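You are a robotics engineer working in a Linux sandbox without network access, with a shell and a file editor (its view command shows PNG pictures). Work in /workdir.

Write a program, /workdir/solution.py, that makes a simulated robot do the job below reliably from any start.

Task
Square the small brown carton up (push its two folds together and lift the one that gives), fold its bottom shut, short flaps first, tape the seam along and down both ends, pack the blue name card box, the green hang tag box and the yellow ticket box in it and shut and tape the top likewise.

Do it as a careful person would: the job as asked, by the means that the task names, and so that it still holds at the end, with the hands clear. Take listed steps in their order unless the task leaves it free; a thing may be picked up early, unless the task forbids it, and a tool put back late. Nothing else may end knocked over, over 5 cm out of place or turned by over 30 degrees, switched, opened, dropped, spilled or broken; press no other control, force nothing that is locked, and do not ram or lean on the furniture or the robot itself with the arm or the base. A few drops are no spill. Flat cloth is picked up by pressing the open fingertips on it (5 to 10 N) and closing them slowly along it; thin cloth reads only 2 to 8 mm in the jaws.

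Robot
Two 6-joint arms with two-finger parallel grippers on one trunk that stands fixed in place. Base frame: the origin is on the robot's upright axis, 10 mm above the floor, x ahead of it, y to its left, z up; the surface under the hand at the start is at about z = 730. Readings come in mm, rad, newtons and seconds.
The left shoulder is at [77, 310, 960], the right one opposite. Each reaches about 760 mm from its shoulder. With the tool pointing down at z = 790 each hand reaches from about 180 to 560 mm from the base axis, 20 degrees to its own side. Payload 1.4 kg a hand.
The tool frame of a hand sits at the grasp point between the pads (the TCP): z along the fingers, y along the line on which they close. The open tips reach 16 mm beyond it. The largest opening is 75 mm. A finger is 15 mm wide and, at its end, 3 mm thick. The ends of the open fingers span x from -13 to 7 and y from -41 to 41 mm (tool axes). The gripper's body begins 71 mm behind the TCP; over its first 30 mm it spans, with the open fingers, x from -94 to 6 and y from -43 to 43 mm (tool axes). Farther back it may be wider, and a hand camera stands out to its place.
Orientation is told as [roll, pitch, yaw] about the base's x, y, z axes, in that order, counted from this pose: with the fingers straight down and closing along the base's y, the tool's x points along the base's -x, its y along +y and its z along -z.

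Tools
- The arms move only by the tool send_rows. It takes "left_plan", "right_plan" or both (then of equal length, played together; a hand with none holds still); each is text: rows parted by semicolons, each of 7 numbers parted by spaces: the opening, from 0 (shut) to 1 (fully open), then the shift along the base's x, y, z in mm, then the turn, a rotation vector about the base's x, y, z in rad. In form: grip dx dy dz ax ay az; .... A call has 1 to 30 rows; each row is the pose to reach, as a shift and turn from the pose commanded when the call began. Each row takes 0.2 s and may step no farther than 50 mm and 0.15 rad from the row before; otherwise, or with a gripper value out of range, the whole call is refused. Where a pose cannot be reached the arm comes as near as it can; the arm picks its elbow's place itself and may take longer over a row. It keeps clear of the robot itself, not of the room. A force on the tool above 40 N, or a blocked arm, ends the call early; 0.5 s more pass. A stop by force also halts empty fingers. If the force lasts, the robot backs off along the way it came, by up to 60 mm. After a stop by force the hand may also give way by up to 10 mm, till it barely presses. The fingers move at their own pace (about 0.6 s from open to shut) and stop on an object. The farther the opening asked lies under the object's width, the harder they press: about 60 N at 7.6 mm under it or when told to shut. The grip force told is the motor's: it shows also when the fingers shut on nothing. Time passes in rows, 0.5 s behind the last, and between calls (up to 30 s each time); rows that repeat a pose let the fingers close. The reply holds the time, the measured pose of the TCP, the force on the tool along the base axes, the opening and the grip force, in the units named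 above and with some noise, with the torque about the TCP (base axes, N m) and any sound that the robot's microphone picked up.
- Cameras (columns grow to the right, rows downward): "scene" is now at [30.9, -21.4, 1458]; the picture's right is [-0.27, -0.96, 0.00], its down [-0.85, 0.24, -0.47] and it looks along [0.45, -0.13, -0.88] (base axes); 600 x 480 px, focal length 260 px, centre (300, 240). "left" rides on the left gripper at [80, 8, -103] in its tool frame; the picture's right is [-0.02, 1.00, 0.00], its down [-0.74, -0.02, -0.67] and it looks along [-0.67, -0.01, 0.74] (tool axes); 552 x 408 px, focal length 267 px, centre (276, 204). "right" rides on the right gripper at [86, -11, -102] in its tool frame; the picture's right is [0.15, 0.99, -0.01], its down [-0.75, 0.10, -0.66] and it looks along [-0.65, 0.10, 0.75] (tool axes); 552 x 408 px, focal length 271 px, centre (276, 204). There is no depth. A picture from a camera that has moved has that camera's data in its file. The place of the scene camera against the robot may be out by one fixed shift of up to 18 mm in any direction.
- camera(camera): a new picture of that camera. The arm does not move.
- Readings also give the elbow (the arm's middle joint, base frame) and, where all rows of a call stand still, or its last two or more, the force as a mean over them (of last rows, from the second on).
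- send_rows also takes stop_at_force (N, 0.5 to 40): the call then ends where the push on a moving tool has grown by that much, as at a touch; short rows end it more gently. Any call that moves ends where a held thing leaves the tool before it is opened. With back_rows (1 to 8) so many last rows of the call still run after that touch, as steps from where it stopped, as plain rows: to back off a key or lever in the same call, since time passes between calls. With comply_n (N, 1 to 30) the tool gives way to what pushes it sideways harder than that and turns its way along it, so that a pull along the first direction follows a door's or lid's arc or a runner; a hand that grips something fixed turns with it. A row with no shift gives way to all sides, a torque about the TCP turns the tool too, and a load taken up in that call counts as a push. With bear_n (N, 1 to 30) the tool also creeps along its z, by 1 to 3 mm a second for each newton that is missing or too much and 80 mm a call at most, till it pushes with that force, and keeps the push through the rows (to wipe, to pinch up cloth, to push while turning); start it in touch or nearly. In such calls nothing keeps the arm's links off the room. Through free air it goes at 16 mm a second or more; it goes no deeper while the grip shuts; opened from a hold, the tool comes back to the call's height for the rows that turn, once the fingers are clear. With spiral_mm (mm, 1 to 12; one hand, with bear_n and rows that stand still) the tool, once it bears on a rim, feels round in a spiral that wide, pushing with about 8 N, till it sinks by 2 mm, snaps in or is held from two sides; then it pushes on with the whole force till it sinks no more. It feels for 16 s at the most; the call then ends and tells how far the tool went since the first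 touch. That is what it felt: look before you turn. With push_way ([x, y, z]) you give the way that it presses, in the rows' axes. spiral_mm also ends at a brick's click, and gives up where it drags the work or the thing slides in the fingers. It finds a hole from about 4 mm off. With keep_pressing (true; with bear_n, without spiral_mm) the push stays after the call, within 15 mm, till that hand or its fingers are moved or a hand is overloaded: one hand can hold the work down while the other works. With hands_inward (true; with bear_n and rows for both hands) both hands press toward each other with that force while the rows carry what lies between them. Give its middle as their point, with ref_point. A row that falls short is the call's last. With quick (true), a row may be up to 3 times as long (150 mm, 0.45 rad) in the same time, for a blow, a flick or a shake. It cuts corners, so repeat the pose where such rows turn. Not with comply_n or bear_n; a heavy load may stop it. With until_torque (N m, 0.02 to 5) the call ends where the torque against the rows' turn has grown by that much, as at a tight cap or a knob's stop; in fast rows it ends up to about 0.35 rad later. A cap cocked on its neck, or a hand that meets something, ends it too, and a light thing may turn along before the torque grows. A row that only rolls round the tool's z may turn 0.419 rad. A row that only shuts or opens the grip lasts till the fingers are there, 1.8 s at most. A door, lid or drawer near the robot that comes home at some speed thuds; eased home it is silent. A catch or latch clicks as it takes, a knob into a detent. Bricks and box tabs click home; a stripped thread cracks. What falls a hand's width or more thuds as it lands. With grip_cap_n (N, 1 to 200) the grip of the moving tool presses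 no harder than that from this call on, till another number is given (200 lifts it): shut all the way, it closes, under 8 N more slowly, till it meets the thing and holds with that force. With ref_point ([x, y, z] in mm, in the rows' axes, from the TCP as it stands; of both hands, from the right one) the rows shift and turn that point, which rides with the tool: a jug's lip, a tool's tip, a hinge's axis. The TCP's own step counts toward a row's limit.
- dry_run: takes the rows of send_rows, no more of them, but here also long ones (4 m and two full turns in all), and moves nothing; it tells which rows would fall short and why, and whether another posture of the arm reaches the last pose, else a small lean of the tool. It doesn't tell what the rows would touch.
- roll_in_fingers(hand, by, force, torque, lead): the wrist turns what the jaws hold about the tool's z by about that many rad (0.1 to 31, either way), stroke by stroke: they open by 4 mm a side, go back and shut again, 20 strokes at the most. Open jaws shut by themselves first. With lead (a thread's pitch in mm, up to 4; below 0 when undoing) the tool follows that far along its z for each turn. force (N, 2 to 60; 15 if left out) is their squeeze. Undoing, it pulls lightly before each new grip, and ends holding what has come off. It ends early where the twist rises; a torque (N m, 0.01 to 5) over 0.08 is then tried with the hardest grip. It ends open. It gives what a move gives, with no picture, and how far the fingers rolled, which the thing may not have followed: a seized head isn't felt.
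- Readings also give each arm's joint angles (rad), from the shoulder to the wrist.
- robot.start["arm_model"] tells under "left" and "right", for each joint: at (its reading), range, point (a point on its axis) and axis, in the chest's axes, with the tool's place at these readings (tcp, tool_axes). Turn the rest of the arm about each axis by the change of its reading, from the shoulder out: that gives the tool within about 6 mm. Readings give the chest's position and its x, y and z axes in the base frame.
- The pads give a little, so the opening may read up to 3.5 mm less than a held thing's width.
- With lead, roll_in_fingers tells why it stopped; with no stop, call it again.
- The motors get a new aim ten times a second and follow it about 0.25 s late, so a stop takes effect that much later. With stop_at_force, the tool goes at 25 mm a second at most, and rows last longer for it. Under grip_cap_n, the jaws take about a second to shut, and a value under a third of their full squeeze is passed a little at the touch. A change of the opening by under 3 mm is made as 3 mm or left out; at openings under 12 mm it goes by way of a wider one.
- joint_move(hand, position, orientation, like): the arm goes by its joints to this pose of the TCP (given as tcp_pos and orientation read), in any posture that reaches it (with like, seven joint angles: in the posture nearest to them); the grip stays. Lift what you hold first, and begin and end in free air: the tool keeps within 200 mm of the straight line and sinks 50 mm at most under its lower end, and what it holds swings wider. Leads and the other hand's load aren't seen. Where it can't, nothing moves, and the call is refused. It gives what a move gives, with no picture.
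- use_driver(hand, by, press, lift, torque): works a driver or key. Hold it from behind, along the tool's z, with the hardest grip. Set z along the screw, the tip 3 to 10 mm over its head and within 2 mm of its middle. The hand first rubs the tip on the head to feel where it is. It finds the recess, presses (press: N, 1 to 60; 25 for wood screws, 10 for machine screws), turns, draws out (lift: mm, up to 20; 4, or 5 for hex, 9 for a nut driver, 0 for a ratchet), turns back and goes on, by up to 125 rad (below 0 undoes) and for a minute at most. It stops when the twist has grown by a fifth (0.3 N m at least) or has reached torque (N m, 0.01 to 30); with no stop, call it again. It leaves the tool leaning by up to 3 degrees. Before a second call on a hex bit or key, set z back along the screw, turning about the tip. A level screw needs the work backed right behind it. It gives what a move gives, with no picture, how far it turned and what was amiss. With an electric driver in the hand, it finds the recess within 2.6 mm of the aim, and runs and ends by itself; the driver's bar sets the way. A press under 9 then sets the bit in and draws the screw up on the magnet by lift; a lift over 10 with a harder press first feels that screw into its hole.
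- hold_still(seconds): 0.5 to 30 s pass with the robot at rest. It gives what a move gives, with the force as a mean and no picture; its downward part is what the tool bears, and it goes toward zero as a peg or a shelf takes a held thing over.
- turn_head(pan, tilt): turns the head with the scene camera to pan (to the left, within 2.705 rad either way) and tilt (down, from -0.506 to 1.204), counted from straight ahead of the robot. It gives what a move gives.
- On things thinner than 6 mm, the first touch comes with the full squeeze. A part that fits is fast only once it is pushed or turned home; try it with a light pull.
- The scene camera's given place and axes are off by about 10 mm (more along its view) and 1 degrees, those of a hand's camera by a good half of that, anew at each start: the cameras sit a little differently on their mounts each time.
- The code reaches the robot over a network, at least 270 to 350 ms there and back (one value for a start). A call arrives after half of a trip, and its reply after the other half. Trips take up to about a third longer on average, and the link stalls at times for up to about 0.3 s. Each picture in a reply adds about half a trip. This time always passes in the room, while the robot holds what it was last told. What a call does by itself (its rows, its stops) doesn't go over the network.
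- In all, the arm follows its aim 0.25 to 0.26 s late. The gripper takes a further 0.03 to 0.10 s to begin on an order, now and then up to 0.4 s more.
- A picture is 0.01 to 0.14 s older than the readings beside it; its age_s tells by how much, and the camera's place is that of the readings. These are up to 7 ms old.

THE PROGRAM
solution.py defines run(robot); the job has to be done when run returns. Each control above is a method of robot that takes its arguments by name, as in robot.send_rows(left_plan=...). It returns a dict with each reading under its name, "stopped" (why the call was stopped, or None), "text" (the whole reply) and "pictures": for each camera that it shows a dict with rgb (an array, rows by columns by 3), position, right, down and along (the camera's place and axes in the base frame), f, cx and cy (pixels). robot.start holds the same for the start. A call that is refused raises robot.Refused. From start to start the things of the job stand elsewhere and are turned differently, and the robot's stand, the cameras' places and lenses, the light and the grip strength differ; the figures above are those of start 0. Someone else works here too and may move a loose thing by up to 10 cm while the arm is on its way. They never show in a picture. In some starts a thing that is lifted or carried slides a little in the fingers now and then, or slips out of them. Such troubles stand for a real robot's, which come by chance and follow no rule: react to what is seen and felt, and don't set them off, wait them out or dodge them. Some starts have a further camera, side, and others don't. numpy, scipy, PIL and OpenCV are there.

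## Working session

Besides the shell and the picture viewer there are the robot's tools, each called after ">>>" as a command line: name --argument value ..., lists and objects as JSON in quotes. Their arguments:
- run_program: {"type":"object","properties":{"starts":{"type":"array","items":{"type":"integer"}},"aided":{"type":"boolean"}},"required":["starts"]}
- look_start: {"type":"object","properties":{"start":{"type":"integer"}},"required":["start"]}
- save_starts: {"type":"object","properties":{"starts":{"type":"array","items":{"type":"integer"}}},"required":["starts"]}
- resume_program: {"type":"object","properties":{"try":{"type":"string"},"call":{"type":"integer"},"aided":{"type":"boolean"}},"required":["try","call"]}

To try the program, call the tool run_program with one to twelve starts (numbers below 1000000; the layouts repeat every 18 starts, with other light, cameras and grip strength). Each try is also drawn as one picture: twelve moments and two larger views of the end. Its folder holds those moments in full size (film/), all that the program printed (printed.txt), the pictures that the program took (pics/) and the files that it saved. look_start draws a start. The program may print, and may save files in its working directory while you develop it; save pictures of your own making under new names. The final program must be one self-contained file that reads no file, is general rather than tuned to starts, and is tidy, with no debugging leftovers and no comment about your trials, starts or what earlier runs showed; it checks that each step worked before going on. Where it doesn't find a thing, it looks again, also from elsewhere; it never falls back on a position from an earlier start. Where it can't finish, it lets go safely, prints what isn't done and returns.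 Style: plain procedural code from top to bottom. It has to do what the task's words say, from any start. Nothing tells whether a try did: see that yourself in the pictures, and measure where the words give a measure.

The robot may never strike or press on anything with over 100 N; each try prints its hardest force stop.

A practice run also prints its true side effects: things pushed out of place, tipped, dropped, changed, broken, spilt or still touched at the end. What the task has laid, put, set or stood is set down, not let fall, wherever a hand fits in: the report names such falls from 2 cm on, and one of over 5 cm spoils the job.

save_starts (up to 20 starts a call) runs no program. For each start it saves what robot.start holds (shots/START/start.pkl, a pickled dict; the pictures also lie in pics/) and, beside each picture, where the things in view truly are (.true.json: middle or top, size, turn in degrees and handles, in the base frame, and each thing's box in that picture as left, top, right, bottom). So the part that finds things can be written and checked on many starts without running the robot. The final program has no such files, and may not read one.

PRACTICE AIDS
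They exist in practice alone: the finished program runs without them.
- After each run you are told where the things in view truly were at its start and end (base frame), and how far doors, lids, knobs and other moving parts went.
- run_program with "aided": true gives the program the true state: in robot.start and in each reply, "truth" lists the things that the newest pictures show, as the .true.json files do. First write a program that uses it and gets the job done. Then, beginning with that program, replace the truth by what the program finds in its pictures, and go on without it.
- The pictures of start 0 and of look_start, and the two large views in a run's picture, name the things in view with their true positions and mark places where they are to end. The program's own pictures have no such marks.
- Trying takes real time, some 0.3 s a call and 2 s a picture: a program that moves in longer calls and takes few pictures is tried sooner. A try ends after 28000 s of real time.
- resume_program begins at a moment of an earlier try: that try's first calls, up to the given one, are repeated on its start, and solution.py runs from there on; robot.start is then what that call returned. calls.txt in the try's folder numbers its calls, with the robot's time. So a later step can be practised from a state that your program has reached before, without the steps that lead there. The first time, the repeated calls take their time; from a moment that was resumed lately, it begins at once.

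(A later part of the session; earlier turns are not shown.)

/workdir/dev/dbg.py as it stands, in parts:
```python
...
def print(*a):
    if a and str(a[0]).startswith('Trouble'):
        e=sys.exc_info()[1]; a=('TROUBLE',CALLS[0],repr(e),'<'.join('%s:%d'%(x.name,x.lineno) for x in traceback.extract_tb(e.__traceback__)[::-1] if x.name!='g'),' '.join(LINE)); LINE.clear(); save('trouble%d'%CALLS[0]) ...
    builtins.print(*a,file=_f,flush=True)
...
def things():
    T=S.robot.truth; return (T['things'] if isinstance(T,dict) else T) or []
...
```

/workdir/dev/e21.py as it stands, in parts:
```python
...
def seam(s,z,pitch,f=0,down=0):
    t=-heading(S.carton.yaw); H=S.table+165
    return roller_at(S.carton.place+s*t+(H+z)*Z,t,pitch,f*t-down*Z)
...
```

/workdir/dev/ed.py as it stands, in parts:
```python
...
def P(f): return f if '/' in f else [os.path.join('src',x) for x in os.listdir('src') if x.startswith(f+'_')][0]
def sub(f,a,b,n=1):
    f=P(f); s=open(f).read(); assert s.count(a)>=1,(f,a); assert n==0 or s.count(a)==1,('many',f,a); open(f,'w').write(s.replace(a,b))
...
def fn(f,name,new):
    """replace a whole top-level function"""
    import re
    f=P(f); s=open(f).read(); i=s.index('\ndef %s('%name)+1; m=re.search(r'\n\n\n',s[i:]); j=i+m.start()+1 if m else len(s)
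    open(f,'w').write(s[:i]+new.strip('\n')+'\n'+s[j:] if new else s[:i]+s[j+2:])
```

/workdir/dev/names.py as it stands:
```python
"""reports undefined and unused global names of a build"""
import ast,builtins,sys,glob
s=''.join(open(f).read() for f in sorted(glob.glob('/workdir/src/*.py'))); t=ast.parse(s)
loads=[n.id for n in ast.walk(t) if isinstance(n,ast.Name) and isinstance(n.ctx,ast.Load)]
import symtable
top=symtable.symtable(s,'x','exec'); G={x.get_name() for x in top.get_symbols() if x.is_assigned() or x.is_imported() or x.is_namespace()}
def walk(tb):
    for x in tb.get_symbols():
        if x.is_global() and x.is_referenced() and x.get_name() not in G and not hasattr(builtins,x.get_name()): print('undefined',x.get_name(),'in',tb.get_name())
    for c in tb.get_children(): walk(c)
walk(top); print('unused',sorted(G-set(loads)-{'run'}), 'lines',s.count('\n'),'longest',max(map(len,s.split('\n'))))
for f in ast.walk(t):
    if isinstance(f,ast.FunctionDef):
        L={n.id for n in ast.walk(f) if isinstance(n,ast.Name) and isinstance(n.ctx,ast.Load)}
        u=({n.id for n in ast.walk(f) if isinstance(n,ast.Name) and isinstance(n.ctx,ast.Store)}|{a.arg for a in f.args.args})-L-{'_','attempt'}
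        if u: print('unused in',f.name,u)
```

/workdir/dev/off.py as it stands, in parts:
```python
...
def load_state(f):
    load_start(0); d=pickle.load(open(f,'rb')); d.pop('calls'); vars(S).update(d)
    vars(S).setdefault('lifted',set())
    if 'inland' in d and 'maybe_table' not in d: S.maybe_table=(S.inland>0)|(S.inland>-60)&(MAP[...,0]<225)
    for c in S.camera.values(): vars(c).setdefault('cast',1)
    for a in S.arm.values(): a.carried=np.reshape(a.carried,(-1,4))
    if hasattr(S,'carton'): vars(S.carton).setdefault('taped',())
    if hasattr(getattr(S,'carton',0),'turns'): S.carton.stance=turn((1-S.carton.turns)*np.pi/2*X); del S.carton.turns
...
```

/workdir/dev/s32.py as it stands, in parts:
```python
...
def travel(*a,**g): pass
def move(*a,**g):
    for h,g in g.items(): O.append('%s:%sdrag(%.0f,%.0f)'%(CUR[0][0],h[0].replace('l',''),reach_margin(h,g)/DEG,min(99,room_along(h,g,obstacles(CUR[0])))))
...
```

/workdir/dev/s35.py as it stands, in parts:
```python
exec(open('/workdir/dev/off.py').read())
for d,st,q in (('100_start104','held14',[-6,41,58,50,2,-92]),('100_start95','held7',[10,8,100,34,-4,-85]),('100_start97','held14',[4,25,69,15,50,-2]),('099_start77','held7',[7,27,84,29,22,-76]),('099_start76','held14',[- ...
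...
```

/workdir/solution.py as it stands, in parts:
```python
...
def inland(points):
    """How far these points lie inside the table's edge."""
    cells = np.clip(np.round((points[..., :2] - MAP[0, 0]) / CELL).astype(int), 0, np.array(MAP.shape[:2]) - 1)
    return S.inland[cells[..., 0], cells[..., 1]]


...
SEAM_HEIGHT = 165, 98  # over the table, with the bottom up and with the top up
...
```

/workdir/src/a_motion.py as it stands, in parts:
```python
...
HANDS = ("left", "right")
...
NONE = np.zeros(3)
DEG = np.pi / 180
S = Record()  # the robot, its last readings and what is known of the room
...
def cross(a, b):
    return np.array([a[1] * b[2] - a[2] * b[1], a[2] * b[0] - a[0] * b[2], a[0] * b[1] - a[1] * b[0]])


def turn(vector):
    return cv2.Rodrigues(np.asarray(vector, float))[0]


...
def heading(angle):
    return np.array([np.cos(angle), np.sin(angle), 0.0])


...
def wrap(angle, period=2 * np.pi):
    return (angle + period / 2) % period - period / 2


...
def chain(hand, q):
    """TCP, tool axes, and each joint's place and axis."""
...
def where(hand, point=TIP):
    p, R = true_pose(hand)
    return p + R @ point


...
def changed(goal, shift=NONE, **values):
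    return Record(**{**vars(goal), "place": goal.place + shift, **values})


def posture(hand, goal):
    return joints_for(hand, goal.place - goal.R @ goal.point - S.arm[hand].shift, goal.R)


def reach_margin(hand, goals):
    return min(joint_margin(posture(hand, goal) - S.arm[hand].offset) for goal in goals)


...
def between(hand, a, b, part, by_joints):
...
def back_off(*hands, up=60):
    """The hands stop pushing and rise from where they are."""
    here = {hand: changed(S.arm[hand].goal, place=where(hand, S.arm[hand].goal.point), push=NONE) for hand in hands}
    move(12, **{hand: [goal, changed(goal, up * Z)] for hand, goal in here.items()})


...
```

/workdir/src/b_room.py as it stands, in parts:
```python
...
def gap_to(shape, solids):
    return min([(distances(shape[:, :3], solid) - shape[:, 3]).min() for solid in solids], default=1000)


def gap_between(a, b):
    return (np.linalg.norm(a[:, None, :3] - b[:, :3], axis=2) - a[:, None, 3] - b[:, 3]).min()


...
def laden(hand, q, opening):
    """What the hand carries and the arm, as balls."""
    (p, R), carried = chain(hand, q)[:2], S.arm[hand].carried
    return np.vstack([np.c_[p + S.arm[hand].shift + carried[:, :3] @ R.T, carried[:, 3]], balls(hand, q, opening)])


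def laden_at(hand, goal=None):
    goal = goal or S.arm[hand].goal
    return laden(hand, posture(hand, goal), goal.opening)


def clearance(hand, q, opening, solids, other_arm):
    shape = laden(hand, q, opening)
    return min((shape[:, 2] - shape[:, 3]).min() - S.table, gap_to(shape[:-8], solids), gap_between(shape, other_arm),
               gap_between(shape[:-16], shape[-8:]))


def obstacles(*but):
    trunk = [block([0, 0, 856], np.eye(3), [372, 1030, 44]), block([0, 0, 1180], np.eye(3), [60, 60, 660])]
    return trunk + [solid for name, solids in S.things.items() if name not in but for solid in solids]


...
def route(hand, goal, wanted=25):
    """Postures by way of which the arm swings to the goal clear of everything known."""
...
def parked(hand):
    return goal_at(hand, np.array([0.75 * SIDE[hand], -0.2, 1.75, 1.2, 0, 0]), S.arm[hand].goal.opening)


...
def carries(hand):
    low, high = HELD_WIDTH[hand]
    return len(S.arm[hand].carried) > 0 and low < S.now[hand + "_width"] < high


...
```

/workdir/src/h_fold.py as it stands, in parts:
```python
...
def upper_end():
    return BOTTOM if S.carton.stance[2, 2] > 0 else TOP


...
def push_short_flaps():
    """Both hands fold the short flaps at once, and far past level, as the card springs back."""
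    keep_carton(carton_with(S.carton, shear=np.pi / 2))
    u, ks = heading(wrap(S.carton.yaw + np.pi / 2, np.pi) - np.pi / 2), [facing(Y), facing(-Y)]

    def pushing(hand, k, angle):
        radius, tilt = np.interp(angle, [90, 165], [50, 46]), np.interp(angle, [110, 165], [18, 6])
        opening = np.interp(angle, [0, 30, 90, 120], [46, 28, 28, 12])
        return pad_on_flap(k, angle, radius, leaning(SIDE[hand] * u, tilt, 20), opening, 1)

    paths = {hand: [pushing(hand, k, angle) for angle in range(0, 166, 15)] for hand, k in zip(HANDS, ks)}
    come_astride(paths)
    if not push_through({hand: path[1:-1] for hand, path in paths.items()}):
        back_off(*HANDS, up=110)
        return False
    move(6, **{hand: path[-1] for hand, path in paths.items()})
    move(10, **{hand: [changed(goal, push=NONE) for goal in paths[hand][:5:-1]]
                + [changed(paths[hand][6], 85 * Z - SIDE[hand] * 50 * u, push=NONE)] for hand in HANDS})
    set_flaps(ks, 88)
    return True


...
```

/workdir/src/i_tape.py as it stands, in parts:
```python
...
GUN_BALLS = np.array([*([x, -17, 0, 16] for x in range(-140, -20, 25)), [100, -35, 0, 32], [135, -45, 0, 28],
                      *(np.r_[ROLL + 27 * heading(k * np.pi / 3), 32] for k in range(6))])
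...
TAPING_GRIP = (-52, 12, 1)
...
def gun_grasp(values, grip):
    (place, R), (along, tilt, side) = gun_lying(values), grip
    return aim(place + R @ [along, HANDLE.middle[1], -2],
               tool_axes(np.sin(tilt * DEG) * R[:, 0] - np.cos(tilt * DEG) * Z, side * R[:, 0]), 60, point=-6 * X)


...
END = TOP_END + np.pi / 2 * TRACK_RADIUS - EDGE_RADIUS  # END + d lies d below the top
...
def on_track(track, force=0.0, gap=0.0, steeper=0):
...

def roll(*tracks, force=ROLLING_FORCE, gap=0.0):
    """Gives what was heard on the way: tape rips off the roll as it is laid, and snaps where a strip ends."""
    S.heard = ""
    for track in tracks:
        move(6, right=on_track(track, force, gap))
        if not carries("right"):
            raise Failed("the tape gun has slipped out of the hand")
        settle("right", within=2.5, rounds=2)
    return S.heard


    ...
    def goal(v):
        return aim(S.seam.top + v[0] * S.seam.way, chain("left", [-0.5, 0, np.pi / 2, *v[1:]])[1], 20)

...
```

View /workdir/dev/m1.png

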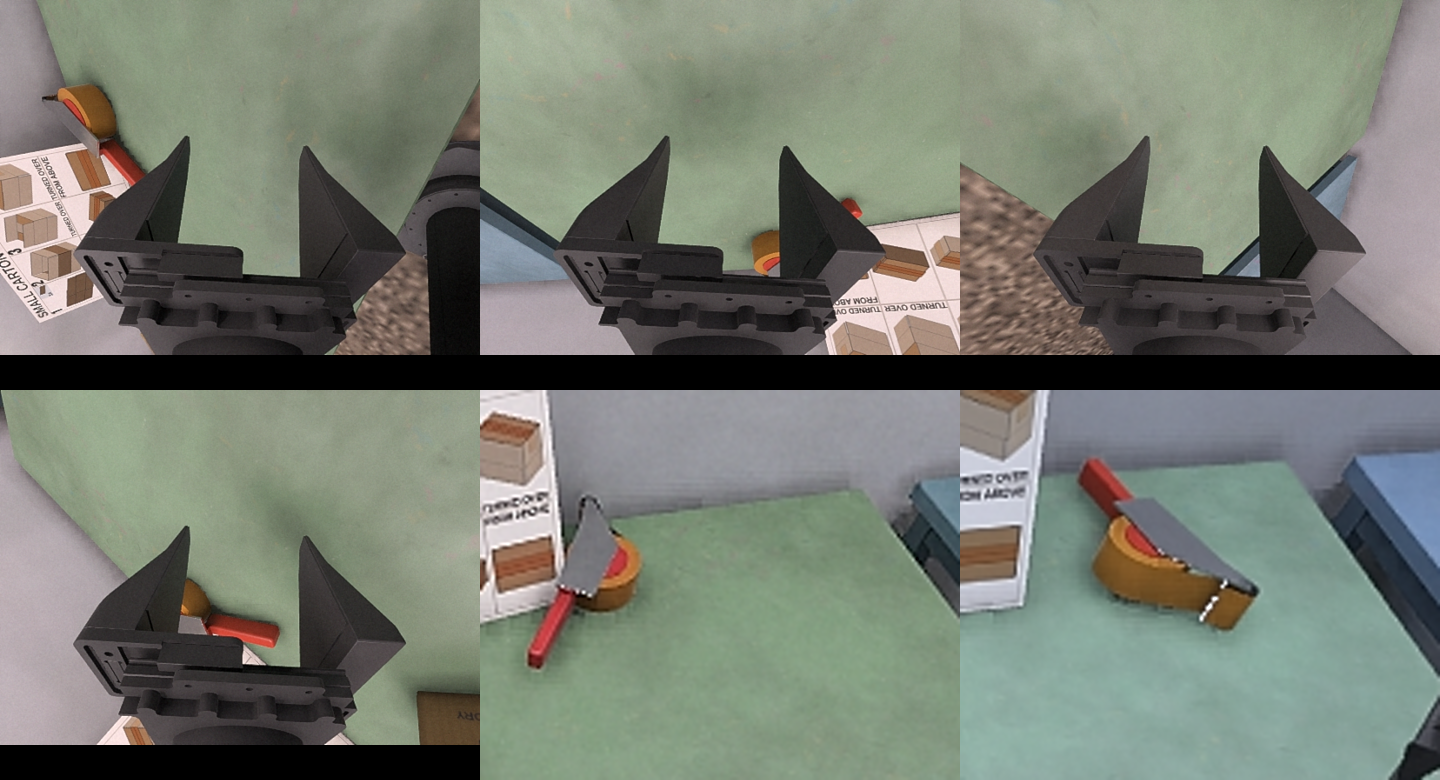

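```bash
cd /workdir; python3 dev/names.py; grep -n "see_long_flaps\|-19 \* unit\|46, 28" src/*.py; cat dev/ed.py; sed -n 330,455p src/c_sight.py
```

```text
unused [] lines 2426 longest 136
src/h_fold.py:34:    ready = {hand: changed(path[0], -19 * unit(path[1].push)) for hand, path in paths.items()}
src/h_fold.py:78:        opening = np.interp(angle, [0, 30, 90, 120], [46, 28, 28, 12])
src/h_fold.py:109:def see_long_flaps(*angles):
src/h_fold.py:173:    see_long_flaps(49, 24)
import os
os.chdir('/workdir')
def P(f): return f if '/' in f else [os.path.join('src',x) for x in os.listdir('src') if x.startswith(f+'_')][0]
def sub(f,a,b,n=1):
    f=P(f); s=open(f).read(); assert s.count(a)>=1,(f,a); assert n==0 or s.count(a)==1,('many',f,a); open(f,'w').write(s.replace(a,b))
def cut(f,a,b,new=''):
    f=P(f); s=open(f).read(); i=s.index(a); j=s.index(b,i+1) if b else len(s); open(f,'w').write(s[:i]+new+s[j:])
def fn(f,name,new):
    """replace a whole top-level function"""
    import re
    f=P(f); s=open(f).read(); i=s.index('\ndef %s('%name)+1; m=re.search(r'\n\n\n',s[i:]); j=i+m.start()+1 if m else len(s)
    open(f,'w').write(s[:i]+new.strip('\n')+'\n'+s[j:] if new else s[:i]+s[j+2:])
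        dips += list(1 - light.min(1) / np.median(light, 1))
    return np.median(dips) if dips else 0


def right_way_round(views, carton):
    return max((carton, carton_with(carton, yaw=wrap(carton.yaw + np.pi))), key=lambda c: slot_darkness(views, c))


def between_fingertips(views, camera):
    """The middle between the open fingertips' near corners, in the camera's axes."""
    eye = Record(place=camera.place, axes=camera.axes, f=views[0].f, centre=views[0].centre)
    light = np.percentile([view.rgb.max(2) for view in views], 65, axis=0)
    steps = np.arange(-30, 30.1, 0.25)
    rays = []
    for side in (-1, 1):
        tip, root = project(eye, TIP_CORNER + [[0, 38.3 * side, 0], [0, 40.3 * side, -20]])
        along = unit(tip - root)
        grid = tip + steps[:, None, None] * along + steps[:, None] * along[::-1] * [-1, 1]
        window = sample(light, grid)
        parts = ndimage.label(window < np.percentile(window, [4, 60]).mean())[0]
        cells = np.argwhere(parts == 1 + np.bincount(parts[:8].ravel(), minlength=2)[1:].argmax())
        end = cells[:, 0].max()
        pixel = grid[end, int(round(cells[cells[:, 0] > end - 10, 1].mean()))]
        rays.append(np.r_[(pixel - eye.centre) / eye.f, 1])
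    depths = np.linalg.lstsq(np.c_[-rays[0], rays[1]], 76.6 * camera.axes[1], rcond=None)[0]
    return depths @ rays / 2


def calibrate(views, carton):
    """Fits the joints' offsets, the cameras' errors and the table's height to views of the flat carton."""
    arm_spread = np.r_[np.array([0.4, 0.4, 0.4, 2.5, 2.5, 2.5]) * DEG, 7, 7, 7, 0.3, 0.3, 0.5, [0.4 * DEG] * 3]
    tips = {hand: between_fingertips([view for view in views if view.name == hand], S.camera[hand]) for hand in HANDS}

    def model(v):
        S.table, S.camera["scene"].error = v[3], v[4:10]
        for hand, part in zip(HANDS, (v[10:25], v[25:40])):
            camera = S.camera[hand]
            misplaced = (TIP_CORNER - camera.place) @ camera.axes - turn(part[12:]) @ tips[hand]
            camera.error = part[9:] + np.r_[misplaced, NONE]
            S.arm[hand].offset, S.arm[hand].shift = part[:6], part[6:9]
        for view in views:
            located(view)
        keep_carton(carton_with(carton, place=np.r_[v[:2], 0], yaw=v[2]))
        return S.things["carton"]

    return fit(views, model, np.r_[carton.place[:2], carton.yaw, 740, np.zeros(36)],
               np.r_[20, 20, 0.1, 12, 8, 8, 10, [0.8 * DEG] * 3, arm_spread, arm_spread],
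               (45, 35, 25, 16, 10, 6, 4, 3, 2))[1]


def match_colours(views):
    """Makes the hand cameras see the table and the flat carton in the colours that the first view has."""
    top, points = top_view(views[0], S.table), np.dstack([MAP, np.full(MAP.shape[:2], S.table)])
    seen = {}
    for name in S.camera:
        maps = [(sample(view.rgb, project(view, points)), in_sight(view, points)) for view in views if view.name == name]
        seen[name] = np.prod([np.median(np.vstack([rgb[part & visible] for rgb, visible in maps]), 0)
                              for part in (is_table(top), is_card(top) & (S.inland > 0))], 0)
    for hand in HANDS:
        S.camera[hand].cast *= np.sqrt(seen[hand] / seen["scene"])


# ---------------------------------------------------------------- the three boxes

BOX_SIZE = np.array([97.0, 57.5, 34.5])
BOX_COLOURS = {"blue name card box": lambda top: (top.blue > 0.14) & (top.red < -0.1),
               "green hang tag box": lambda top: (top.red + top.blue < -0.55) & (top.red < -0.28),
               "yellow ticket box": lambda top: (top.blue < -0.3 - 1.5 * top.red) & (np.abs(top.red - 0.1) < 0.17)}


def unlike_table(view):
    """Zero on the table, lit or in shadow, and high on all else."""
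    if not hasattr(view, "unlike_table"):
        rgb = cv2.GaussianBlur(view.rgb, (0, 0), 0.7) + 2
        tint = np.log(rgb[..., ::2] / rgb[..., 1:2])
        top = top_view(view, S.table)
        table = is_table(top) & (S.inland > 0)
        usual = np.median([top.red[table], top.blue[table]], 1) if table.sum() > 300 else [-0.16, -0.14]
        view.unlike_table = np.clip(2.5 * np.linalg.norm(tint - usual - np.log(S.grey[::2]), axis=2) - 0.1, 0, 0.45)
    return view.unlike_table


def box_at(values):
    return block([values[0], values[1], S.table + values[5] / 2], turn(values[2] * Z), values[3:])


def lid_colour(top, name):
    """Where the map has this box's colour, on the table and within the arms' reach."""
    return top.seen & BOX_COLOURS[name](top) & S.maybe_table & (np.linalg.norm(MAP - [60, 200], axis=2) < 780)


def spot_box(view, name):
    """Roughly where the view has this box, which may be partly hidden: x, y and turn."""
    top = top_view(view, S.table + 28)
    colour = lid_colour(top, name)
    lid, label = patch(-50, 50, -30, 30), patch(-38, 38, -19, 19)
    white = top.seen & (np.abs(top.red) < 0.1) & (np.abs(top.blue) < 0.2) & ~is_table(top)
    bare = ndimage.binary_opening(is_table(top), iterations=2)
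    score, middle, yaw = best_place([(colour + 0.4 * ~top.seen, lambda x, y: lid(x, y) & ~label(x, y), 60),
                                     (np.where(colour | white, 1, 0.4) - 1.4 * bare, lid, 60)],
                                    np.arange(0, 180, 6) * DEG,
                                    S.maybe_table & (ndimage.uniform_filter(1.0 * colour, 33) > 0.04))
    return np.r_[middle[:2], yaw] if score > 0.46 else None


def refit_box(views, values, radii, size=BOX_SIZE):
    return fit(views, lambda v: [box_at(v)], np.r_[values[:3], size], np.r_[15, 15, 0.15, size / 19], radii, unlike_table)


def fit_tumbled_box(view, name):
    """Fits a box that may stand on any face. If it is on edge, its y points away from the coloured lid."""
    top = top_view(view, S.table + 35)
    amount = ndimage.gaussian_filter(1.0 * lid_colour(top, name), 8)
    if amount.max() < 0.15:
        return None, 0
    place = MAP[np.unravel_index(amount.argmax(), amount.shape)]
    values, share = max((refit_box([view], np.r_[place, yaw * DEG], (30, 22, 16, 10, 6, 4, 3, 2), BOX_SIZE[order])
                         for order in ([0, 1, 2], [0, 2, 1], [1, 2, 0]) for yaw in range(0, 180, 20)),
                        key=lambda found: found[1])
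    box = box_at(values)
    halves = box.middle + np.array([[[x, y, box.half[2]] for x in range(-20, 21, 5)] for y in (-9, 9)]) @ box.R.T
    values[2] += np.pi * BOX_COLOURS[name](colours(sample(view.rgb, project(view, halves)))).sum(1).argmax()
    return values, share


# ---------------------------------------------------------------- the tape gun
```

```bash
cd /workdir && python3 - <<'P'
exec(open('/workdir/dev/ed.py').read())
if 'up=60, **values' not in open(P('a')).read():
    fn('a','back_off','''def back_off(*hands, up=60, **values):
    """The hands stop pushing and rise from where they are."""
    here = {hand: changed(S.arm[hand].goal, place=where(hand, S.arm[hand].goal.point), push=NONE, **values) for hand in hands}
    move(12, **{hand: [goal, changed(goal, up * Z)] for hand, goal in here.items()})
''')
    sub('h','back_off(*HANDS, up=110)','back_off(*HANDS, up=110, opening=46)')
P
cat src/k_places.py; cat > dev/s36.py <<'P'
exec(open('/workdir/dev/off.py').read())
def test(goals):
    gs=[between('right',a,b,t,False) for a,b in zip(goals,goals[1:]) for t in (.2,.4,.6,.8,1)]
    sh=[laden_at('right',g) for g in gs]; n=len(GUN_BALLS)
    m=[reach_margin('right',[g])/DEG for g in gs]
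    return 'm%3.0f@%-2d leaf%4.0f cart%3.0f tab%3.0f left%4.0f trunk%4.0f inl%4.0f'%(min(m),np.argmin(m),min(gap_to(s[:-8],S.things['leaflet']) for s in sh),min(gap_to(s[:-8],S.things['carton']) for s in sh[:-5]),
        min((s[:,2]-s[:,3]).min() for s in sh)-S.table,min(gap_between(s,laden_at('left')) for s in sh[:-5]),min(gap_to(s[:-8],obstacles()[:2]) for s in sh),min(inland(s[7:n].mean(0)) for s in sh))
for f in sorted(glob.glob('/workdir/runs/099_*/state_held*.pkl')+glob.glob('/workdir/runs/100_*/state_held*.pkl')):
    load_state(f); way=-heading(wrap(S.carton.yaw,np.pi)); S.seam=Record(top=S.carton.place+(S.table+SEAM_HEIGHT[upper_end()]-1)*Z,way=way)
    right=cross(Z,way); flat=np.r_[(S.carton.place+290*right)[:2],-45*DEG]
    low=[changed(gun_grasp(v,TAPING_GRIP),45*Z,opening=0) for v in (S.gun,flat)]
    far=[changed(on_track(-END-54,gap=35,steeper=-18),135*right),on_track(-END-54,gap=14)]
    near=[changed(on_track(END+20,gap=25,steeper=30),135*right),on_track(END+20,gap=25,steeper=25)]
    print(f.split('start')[1].replace('/state_held',' ')[:-4].ljust(7),test(low+far),'|',test(low+near))
P
python3 dev/s36.py
```

```text
# ---------------------------------------------------------------- choosing where to work

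USUAL_TAPING = np.array([435, 45, -4 * DEG, 0])


def choose_taping_place(height):
    """Where the carton stands end on, so that the gun gets round it and the left hand onto its flaps."""
    S.held = gun_in_hand(TAPING_GRIP)
    trunk, leaflet = obstacles(*S.things), S.things["leaflet"]

    def score(values):
        place, yaw, swivel = np.r_[values[:2], 0], values[2], values[3]
        S.seam = Record(top=place + (S.table + height) * Z, way=-heading(yaw))
        track = [on_track(t, gap=8) for t in (-END - 52, -END - 30, -END, END + 30)] + [on_track(END + 57, steeper=6)]
        gun = [np.c_[g.place + (GUN_BALLS[:, :3] - ROLLER) @ (g.R @ S.held.axes).T, GUN_BALLS[:, 3]] for g in track]
        right_arm = [shape_at("right", goal) for goal in track]
        holding = strained("left", fork(S.seam.top, yaw, swivel, 38, HOLDING_FORCE))
        left_arm = shape_at("left", holding)
        reaching = np.vstack(gun + [shape[:-8] for shape in right_arm])
        folding = [reach_margin(hand, [pressing(S.seam.top + 70 * Z - 80 * inward, inward)])
                   for hand in HANDS for inward in [heading(yaw - SIDE[hand] * np.pi / 2)]]
        tipping = max(tipping_margin(Record(place=place, yaw=yaw), first) for first in (40, 55)) if height > 100 else 1
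        room = np.array([min(folding) / DEG + 3, tipping / DEG + 9,
                         reach_margin("right", track) / DEG, reach_margin("left", [holding]) / DEG,
                         gap_to(reaching, trunk), gap_to(left_arm[:-8], trunk), gap_to(reaching, leaflet) / 2,
                         gap_between(left_arm, np.vstack(right_arm[:3])) - 22, 30 - swivel / DEG / 2,
                         inland(rim(floor_area(place, yaw, -114, 114, -20, 20))).min() / 2 + 6])
        return -np.linalg.norm(np.minimum(room - 15, 0)) - np.linalg.norm((values - USUAL_TAPING) * [0.03, 0.03, 8, 6])

    x, y, yaw, swivel = best_by_trial(score, [390, -120, -0.55, 0], [490, 110, 0.1, 0.6])
    return Record(place=np.array([x, y, 0]), yaw=yaw, swivel=swivel)
73 14   m-59@2  leaf 129 cart 47 tab 22 left  70 trunk  59 inl 111 | m-59@2  leaf 146 cart 44 tab 43 left  65 trunk  42 inl -27
73 7    m-60@2  leaf 144 cart 49 tab 42 left  62 trunk  86 inl 136 | m-60@2  leaf 145 cart 43 tab 42 left  64 trunk  64 inl -15
74 14   m 13@0  leaf -42 cart 48 tab 22 left  69 trunk  65 inl 230 | m 13@0  leaf  91 cart 44 tab 43 left  75 trunk  50 inl  84
74 7    m 12@1  leaf  -9 cart 50 tab 40 left  60 trunk  83 inl 243 | m 12@1  leaf  85 cart 39 tab 40 left  73 trunk  41 inl  57
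75 14   m 11@2  leaf  60 cart 44 tab 23 left  66 trunk  70 inl 161 | m 11@2  leaf 122 cart 45 tab 42 left  61 trunk  50 inl  18
75 7    m  7@3  leaf  87 cart 49 tab 41 left  63 trunk  74 inl 165 | m  7@3  leaf 122 cart 41 tab 41 left  63 trunk  58 inl  18
76 14   m-46@2  leaf  -0 cart 46 tab 22 left  69 trunk   0 inl 186 | m-46@2  leaf  99 cart 44 tab 42 left  69 trunk   0 inl  81
76 7    m-55@2  leaf  26 cart 49 tab 42 left  69 trunk  -4 inl 180 | m-55@2  leaf 102 cart 42 tab 42 left  75 trunk  -4 inl  72
77 7    m  6@3  leaf 113 cart 52 tab 41 left  61 trunk  64 inl 180 | m  6@3  leaf 252 cart 41 tab 41 left  64 trunk  46 inl  33
81 7    m-59@2  leaf  87 cart 52 tab 44 left  63 trunk  79 inl 187 | m-59@2  leaf  87 cart 42 tab 44 left  65 trunk  65 inl -12
82 14   m -3@3  leaf  32 cart 47 tab 21 left  82 trunk -36 inl  96 | m -3@3  leaf 236 cart 46 tab 44 left  72 trunk -36 inl  18
82 7    m -0@3  leaf  33 cart 54 tab 44 left  66 trunk -23 inl 141 | m -0@3  leaf 223 cart 42 tab 44 left  75 trunk -23 inl  30
83 7    m-57@2  leaf  63 cart 52 tab 43 left  60 trunk  80 inl 219 | m-57@2  leaf  63 cart 41 tab 43 left  64 trunk  61 inl  30
85 7    m-52@2  leaf  38 cart 51 tab 43 left  65 trunk  47 inl 225 | m-52@2  leaf  38 cart 42 tab 43 left  66 trunk  47 inl  78
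86 7    m  5@3  leaf 123 cart 47 tab 22 left  84 trunk  73 inl 159 | m  5@3  leaf 156 cart 41 tab 46 left  62 trunk  49 inl  -9
87 7    m-62@2  leaf 138 cart 50 tab 43 left  63 trunk  73 inl 210 | m-62@2  leaf 138 cart 43 tab 43 left  65 trunk  57 inl  27
88 14   m-60@2  leaf  79 cart 48 tab 21 left  64 trunk  71 inl 107 | m-60@2  leaf  99 cart 44 tab 43 left  61 trunk  46 inl -27
88 7    m-61@2  leaf 104 cart 54 tab 43 left  64 trunk  67 inl 102 | m-61@2  leaf 104 cart 42 tab 43 left  70 trunk  53 inl -30
101 14  m-56@2  leaf  65 cart 44 tab 22 left  68 trunk  75 inl 207 | m-56@2  leaf  65 cart 45 tab 42 left  65 trunk  56 inl  27
101 7   m-59@2  leaf  66 cart 52 tab 43 left  64 trunk  77 inl 208 | m-59@2  leaf  66 cart 42 tab 43 left  68 trunk  60 inl  18
102 14  m-59@2  leaf  17 cart 43 tab 22 left  67 trunk  57 inl 225 | m-59@2  leaf  61 cart 48 tab 43 left  64 trunk  53 inl  90
102 7   m-58@2  leaf  46 cart 53 tab 43 left  64 trunk  60 inl 225 | m-58@2  leaf  58 cart 43 tab 43 left  69 trunk  53 inl  75
103 7   m-51@2  leaf  36 cart 49 tab 41 left  63 trunk  54 inl 225 | m-51@2  leaf  36 cart 41 tab 41 left  63 trunk  53 inl  84
104 14  m  3@3  leaf 119 cart 47 tab 23 left  66 trunk  99 inl 183 | m  3@3  leaf 150 cart 45 tab 43 left  67 trunk  65 inl   0
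104 7   m -1@4  leaf 149 cart 49 tab 40 left  57 trunk  84 inl 171 | m -1@4  leaf 151 cart 39 tab 40 left  60 trunk  60 inl   0
105 14  m-61@2  leaf 129 cart 46 tab 21 left  68 trunk  74 inl 216 | m-61@2  leaf 132 cart 43 tab 42 left  63 trunk  62 inl  51
105 7   m-63@2  leaf 134 cart 53 tab 41 left  62 trunk  67 inl 204 | m-63@2  leaf 134 cart 38 tab 41 left  66 trunk  55 inl  33
106 14  m-59@2  leaf  65 cart 48 tab 21 left  74 trunk  72 inl 113 | m-59@2  leaf  65 cart 50 tab 46 left  67 trunk  49 inl   0
106 7   m-62@2  leaf  73 cart 50 tab 40 left  64 trunk  63 inl 102 | m-62@2  leaf  73 cart 39 tab 40 left  67 trunk  55 inl   0
90 7    m-61@2  leaf  31 cart 53 tab 44 left  63 trunk  75 inl 240 | m-61@2  leaf  31 cart 42 tab 44 left  66 trunk  52 inl  75
95 7    m  1@4  leaf 102 cart 50 tab 42 left  62 trunk  81 inl 225 | m  1@4  leaf 235 cart 41 tab 42 left  63 trunk  59 inl  74
96 14   m-44@1  leaf -18 cart 50 tab 20 left  73 trunk  36 inl 216 | m-44@1  leaf 128 cart 44 tab 44 left  73 trunk  36 inl  78
96 7    m-38@2  leaf   6 cart 50 tab 42 left  63 trunk  55 inl 189 | m-38@2  leaf  81 cart 42 tab 42 left  73 trunk  47 inl  72
97 14   m-61@2  leaf  90 cart 43 tab 22 left  69 trunk  88 inl 189 | m-61@2  leaf  90 cart 46 tab 41 left  61 trunk  57 inl   3
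97 7    m-60@2  leaf  94 cart 52 tab 43 left  62 trunk  83 inl 185 | m-60@2  leaf  94 cart 41 tab 43 left  65 trunk  56 inl   0
99 14   m-60@2  leaf  90 cart 47 tab 22 left  70 trunk  67 inl 163 | m-60@2  leaf  90 cart 42 tab 41 left  67 trunk  51 inl   0
99 7    m-55@2  leaf  95 cart 54 tab 42 left  66 trunk  58 inl 159 | m-55@2  leaf  98 cart 39 tab 42 left  76 trunk  58 inl   0
```

```bash
cd /workdir && python3 - <<'P'
exec(open('/workdir/dev/ed.py').read())
sub('i','''def roll(*tracks, force''','''def low_way(end):
    """Goals between the gun's place and this one at an end of the carton. The gun stays low over the table, and flat
    for most of the way, so that it does not bounce out of reach if it slips."""
    rightward, first = cross(Z, S.seam.way), changed(gun_grasp(S.gun, TAPING_GRIP), 50 * Z, opening=0)
    shift = (S.carton.place + 250 * rightward - first.place) * [1, 1, 0]
    swing = wrap(-70 * DEG - S.gun[2] - 2) + 2  # the way round that the wrist allows
    flat = [changed(first, part * shift, R=turn(part * swing * Z) @ first.R) for part in np.linspace(0, 1, 3 + int(swing))]
    beside = changed(end, 125 * rightward)
    goals = flat[1:] + [between("right", flat[-1], beside, 0.5, False), beside]
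    return [goal for goal in goals if reach_margin("right", [goal]) > 3 * DEG
            and clearance("right", posture("right", goal), 0, obstacles(), laden_at("left")) > 15]


def carry_gun(goals):
    for goal in goals:
        if carries("right"):
            travel(22, right=goal)


def roll(*tracks, force''')
P
cat > dev/s36.py <<'P'
exec(open('/workdir/dev/off.py').read())
def test(goals,start):
    S.arm['right'].goal=start; qs=[]; vias=0
    for g in goals:
        r=route('right',g); vias+=len(r)-1
        for h in r: qs+=list(np.linspace(posture('right',S.arm['right'].goal),posture('right',h),8)[1:]); S.arm['right'].goal=h
    n=len(GUN_BALLS); sh=[laden('right',q,20) for q in qs]; mid=np.array([s[7:n].mean(0) for s in sh]); low=np.array([(s[:n,2]-s[:n,3]).min() for s in sh])-S.table
    up=np.array([(chain('right',q)[1]@S.held.axes)[2,2]<0.7 for q in qs]); d=np.r_[0,np.linalg.norm(np.diff(mid,axis=0),axis=1)]
    return 'n%d v%d len%4.0f up%4.0f low%3.0f..%3.0f x%4.0f leaf%4.0f cart%3.0f left%3.0f trunk%3.0f'%(len(goals),vias,d.sum(),d[up].sum(),low.min(),low.max(),mid[:,0].max(),min(gap_to(s[:-8],S.things['leaflet']) for s in sh),min(gap_to(s[:-8],S.things['carton']) for s in sh),min(gap_between(s,laden_at('left')) for s in sh),min(gap_to(s[:-8],obstacles()[:2]) for s in sh))
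for f in sorted(glob.glob('/workdir/runs/099_*/state_held*.pkl')+glob.glob('/workdir/runs/100_start9*/state_held*.pkl')):
    load_state(f); way=-heading(wrap(S.carton.yaw,np.pi)); S.seam=Record(top=S.carton.place+(S.table+SEAM_HEIGHT[upper_end()]-1)*Z,way=way)
    far=on_track(-END-54,gap=30,steeper=-10); near=on_track(END+45,gap=25,steeper=22); home=S.arm['right'].goal
    a=test(low_way(far)+[far],home); S.arm['left'].goal=parked('left')
    print(f.split('start')[1].replace('/state_held',' ')[:-4].ljust(6),a,'|',test(low_way(near)[::-1]+[home],near))
P
python3 dev/s36.py
```

```text
73 14  n9 v2 len1252 up 530 low 22..206 x 609 leaf 135 cart 13 left 78 trunk 37 | n8 v2 len1142 up 533 low 43..181 x 558 leaf 141 cart  5 left179 trunk 37
73 7   n9 v0 len 801 up 241 low 37.. 90 x 617 leaf 144 cart 11 left 58 trunk 51 | n9 v2 len1612 up 998 low 45..480 x 554 leaf 144 cart  8 left223 trunk 51
74 14  n4 v3 len1484 up 869 low 23..389 x 625 leaf  -2 cart 14 left 75 trunk144 | n5 v3 len1570 up1074 low 33..429 x 494 leaf  80 cart  8 left159 trunk 39
74 7   n4 v2 len1197 up 769 low 35..389 x 594 leaf  12 cart  9 left 63 trunk155 | n5 v2 len1476 up 995 low 45..481 x 494 leaf  77 cart  6 left195 trunk 37
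75 14  n5 v2 len1114 up 541 low 22..212 x 615 leaf  66 cart 12 left 78 trunk148 | n5 v2 len1489 up1042 low 26..433 x 584 leaf 116 cart  6 left193 trunk 40
75 7   n5 v0 len 626 up 241 low 37.. 90 x 611 leaf  93 cart 13 left 61 trunk151 | n5 v2 len1433 up 995 low 46..478 x 585 leaf 118 cart  6 left213 trunk 50
76 14  n6 v4 len1553 up 482 low 23..227 x 619 leaf  17 cart 13 left 71 trunk 22 | n7 v5 len2013 up1059 low 32..416 x 439 leaf 117 cart 12 left142 trunk 22
76 7   n7 v2 len1112 up 240 low 37..129 x 593 leaf  28 cart 12 left 68 trunk 20 | n7 v4 len1935 up 993 low 45..476 x 444 leaf 111 cart  7 left200 trunk 20
77 7   n5 v0 len 632 up 242 low 37.. 90 x 599 leaf 119 cart  9 left 56 trunk141 | n5 v2 len1443 up 999 low 46..475 x 496 leaf 241 cart  6 left203 trunk 37
81 7   n8 v1 len1018 up 241 low 39..107 x 615 leaf  87 cart 12 left 62 trunk 28 | n8 v3 len1370 up 537 low 47..253 x 476 leaf 100 cart  6 left233 trunk 28
82 14  n5 v3 len1178 up 735 low 21..204 x 564 leaf  37 cart 13 left 65 trunk 21 | n4 v2 len 851 up 476 low 44..159 x 467 leaf 210 cart 11 left222 trunk 21
82 7   n5 v0 len 554 up 228 low 37.. 89 x 571 leaf  39 cart 10 left 55 trunk 60 | n4 v2 len 854 up 471 low 49..227 x 471 leaf 205 cart  7 left218 trunk 45
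83 7   n8 v1 len 956 up 242 low 38.. 95 x 611 leaf  76 cart 12 left 59 trunk 29 | n8 v3 len1327 up 560 low 46..263 x 472 leaf  76 cart  9 left215 trunk 29
85 7   n7 v1 len 931 up 240 low 38.. 92 x 601 leaf  28 cart 12 left 60 trunk 43 | n7 v3 len1302 up 554 low 46..260 x 451 leaf  64 cart  9 left209 trunk 41
86 7   n5 v1 len 983 up 536 low 21..211 x 613 leaf 115 cart 12 left113 trunk151 | n4 v2 len1086 up 566 low 44..292 x 546 leaf 146 cart-29 left205 trunk 75
87 7   n8 v1 len 999 up 242 low 38.. 95 x 607 leaf 146 cart 11 left 61 trunk 24 | n8 v3 len1372 up 559 low 46..262 x 466 leaf 146 cart 10 left207 trunk 24
88 14  n9 v2 len1233 up 531 low 20..207 x 609 leaf  85 cart 12 left 75 trunk 48 | n9 v2 len1601 up1023 low 28..425 x 573 leaf 100 cart  5 left217 trunk 39
88 7   n9 v0 len 776 up 240 low 39.. 90 x 605 leaf 105 cart 10 left 59 trunk 46 | n9 v2 len1147 up 556 low 47..262 x 568 leaf 105 cart  7 left210 trunk 46
90 7   n9 v2 len1050 up 242 low 38..195 x 603 leaf  26 cart 12 left 62 trunk 31 | n9 v4 len2090 up 996 low 47..478 x 547 leaf  28 cart  5 left220 trunk 31
95 7   n5 v0 len 616 up 242 low 37.. 90 x 611 leaf 108 cart 13 left 62 trunk156 | n5 v2 len 979 up 554 low 47..259 x 482 leaf 220 cart  7 left222 trunk 50
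96 14  n6 v4 len1701 up 857 low 21..384 x 615 leaf  10 cart 13 left 71 trunk 26 | n7 v4 len1755 up1017 low 30..495 x 441 leaf 127 cart 12 left131 trunk 26
96 7   n6 v3 len1483 up 845 low 37..303 x 598 leaf  13 cart 13 left 67 trunk 49 | n6 v3 len1703 up1014 low 46..474 x 459 leaf 115 cart  7 left194 trunk 39
97 14  n9 v4 len1864 up 871 low 23..242 x 628 leaf  93 cart 12 left 87 trunk 28 | n9 v3 len1554 up 692 low 28..301 x 505 leaf  93 cart -6 left222 trunk 28
97 7   n9 v1 len1063 up 243 low 38..107 x 602 leaf  92 cart 10 left 61 trunk 23 | n9 v3 len1409 up 537 low 45..253 x 507 leaf  92 cart  7 left225 trunk 23
99 14  n8 v3 len1504 up 537 low 21..209 x 617 leaf  82 cart 13 left 78 trunk 25 | n8 v3 len1878 up1035 low 27..431 x 461 leaf 101 cart  6 left207 trunk 25
99 7   n8 v1 len1015 up 236 low 37..102 x 623 leaf  84 cart 11 left 60 trunk 18 | n8 v3 len3055 up1695 low 36..470 x 455 leaf 107 cart  3 left232 trunk-47
```

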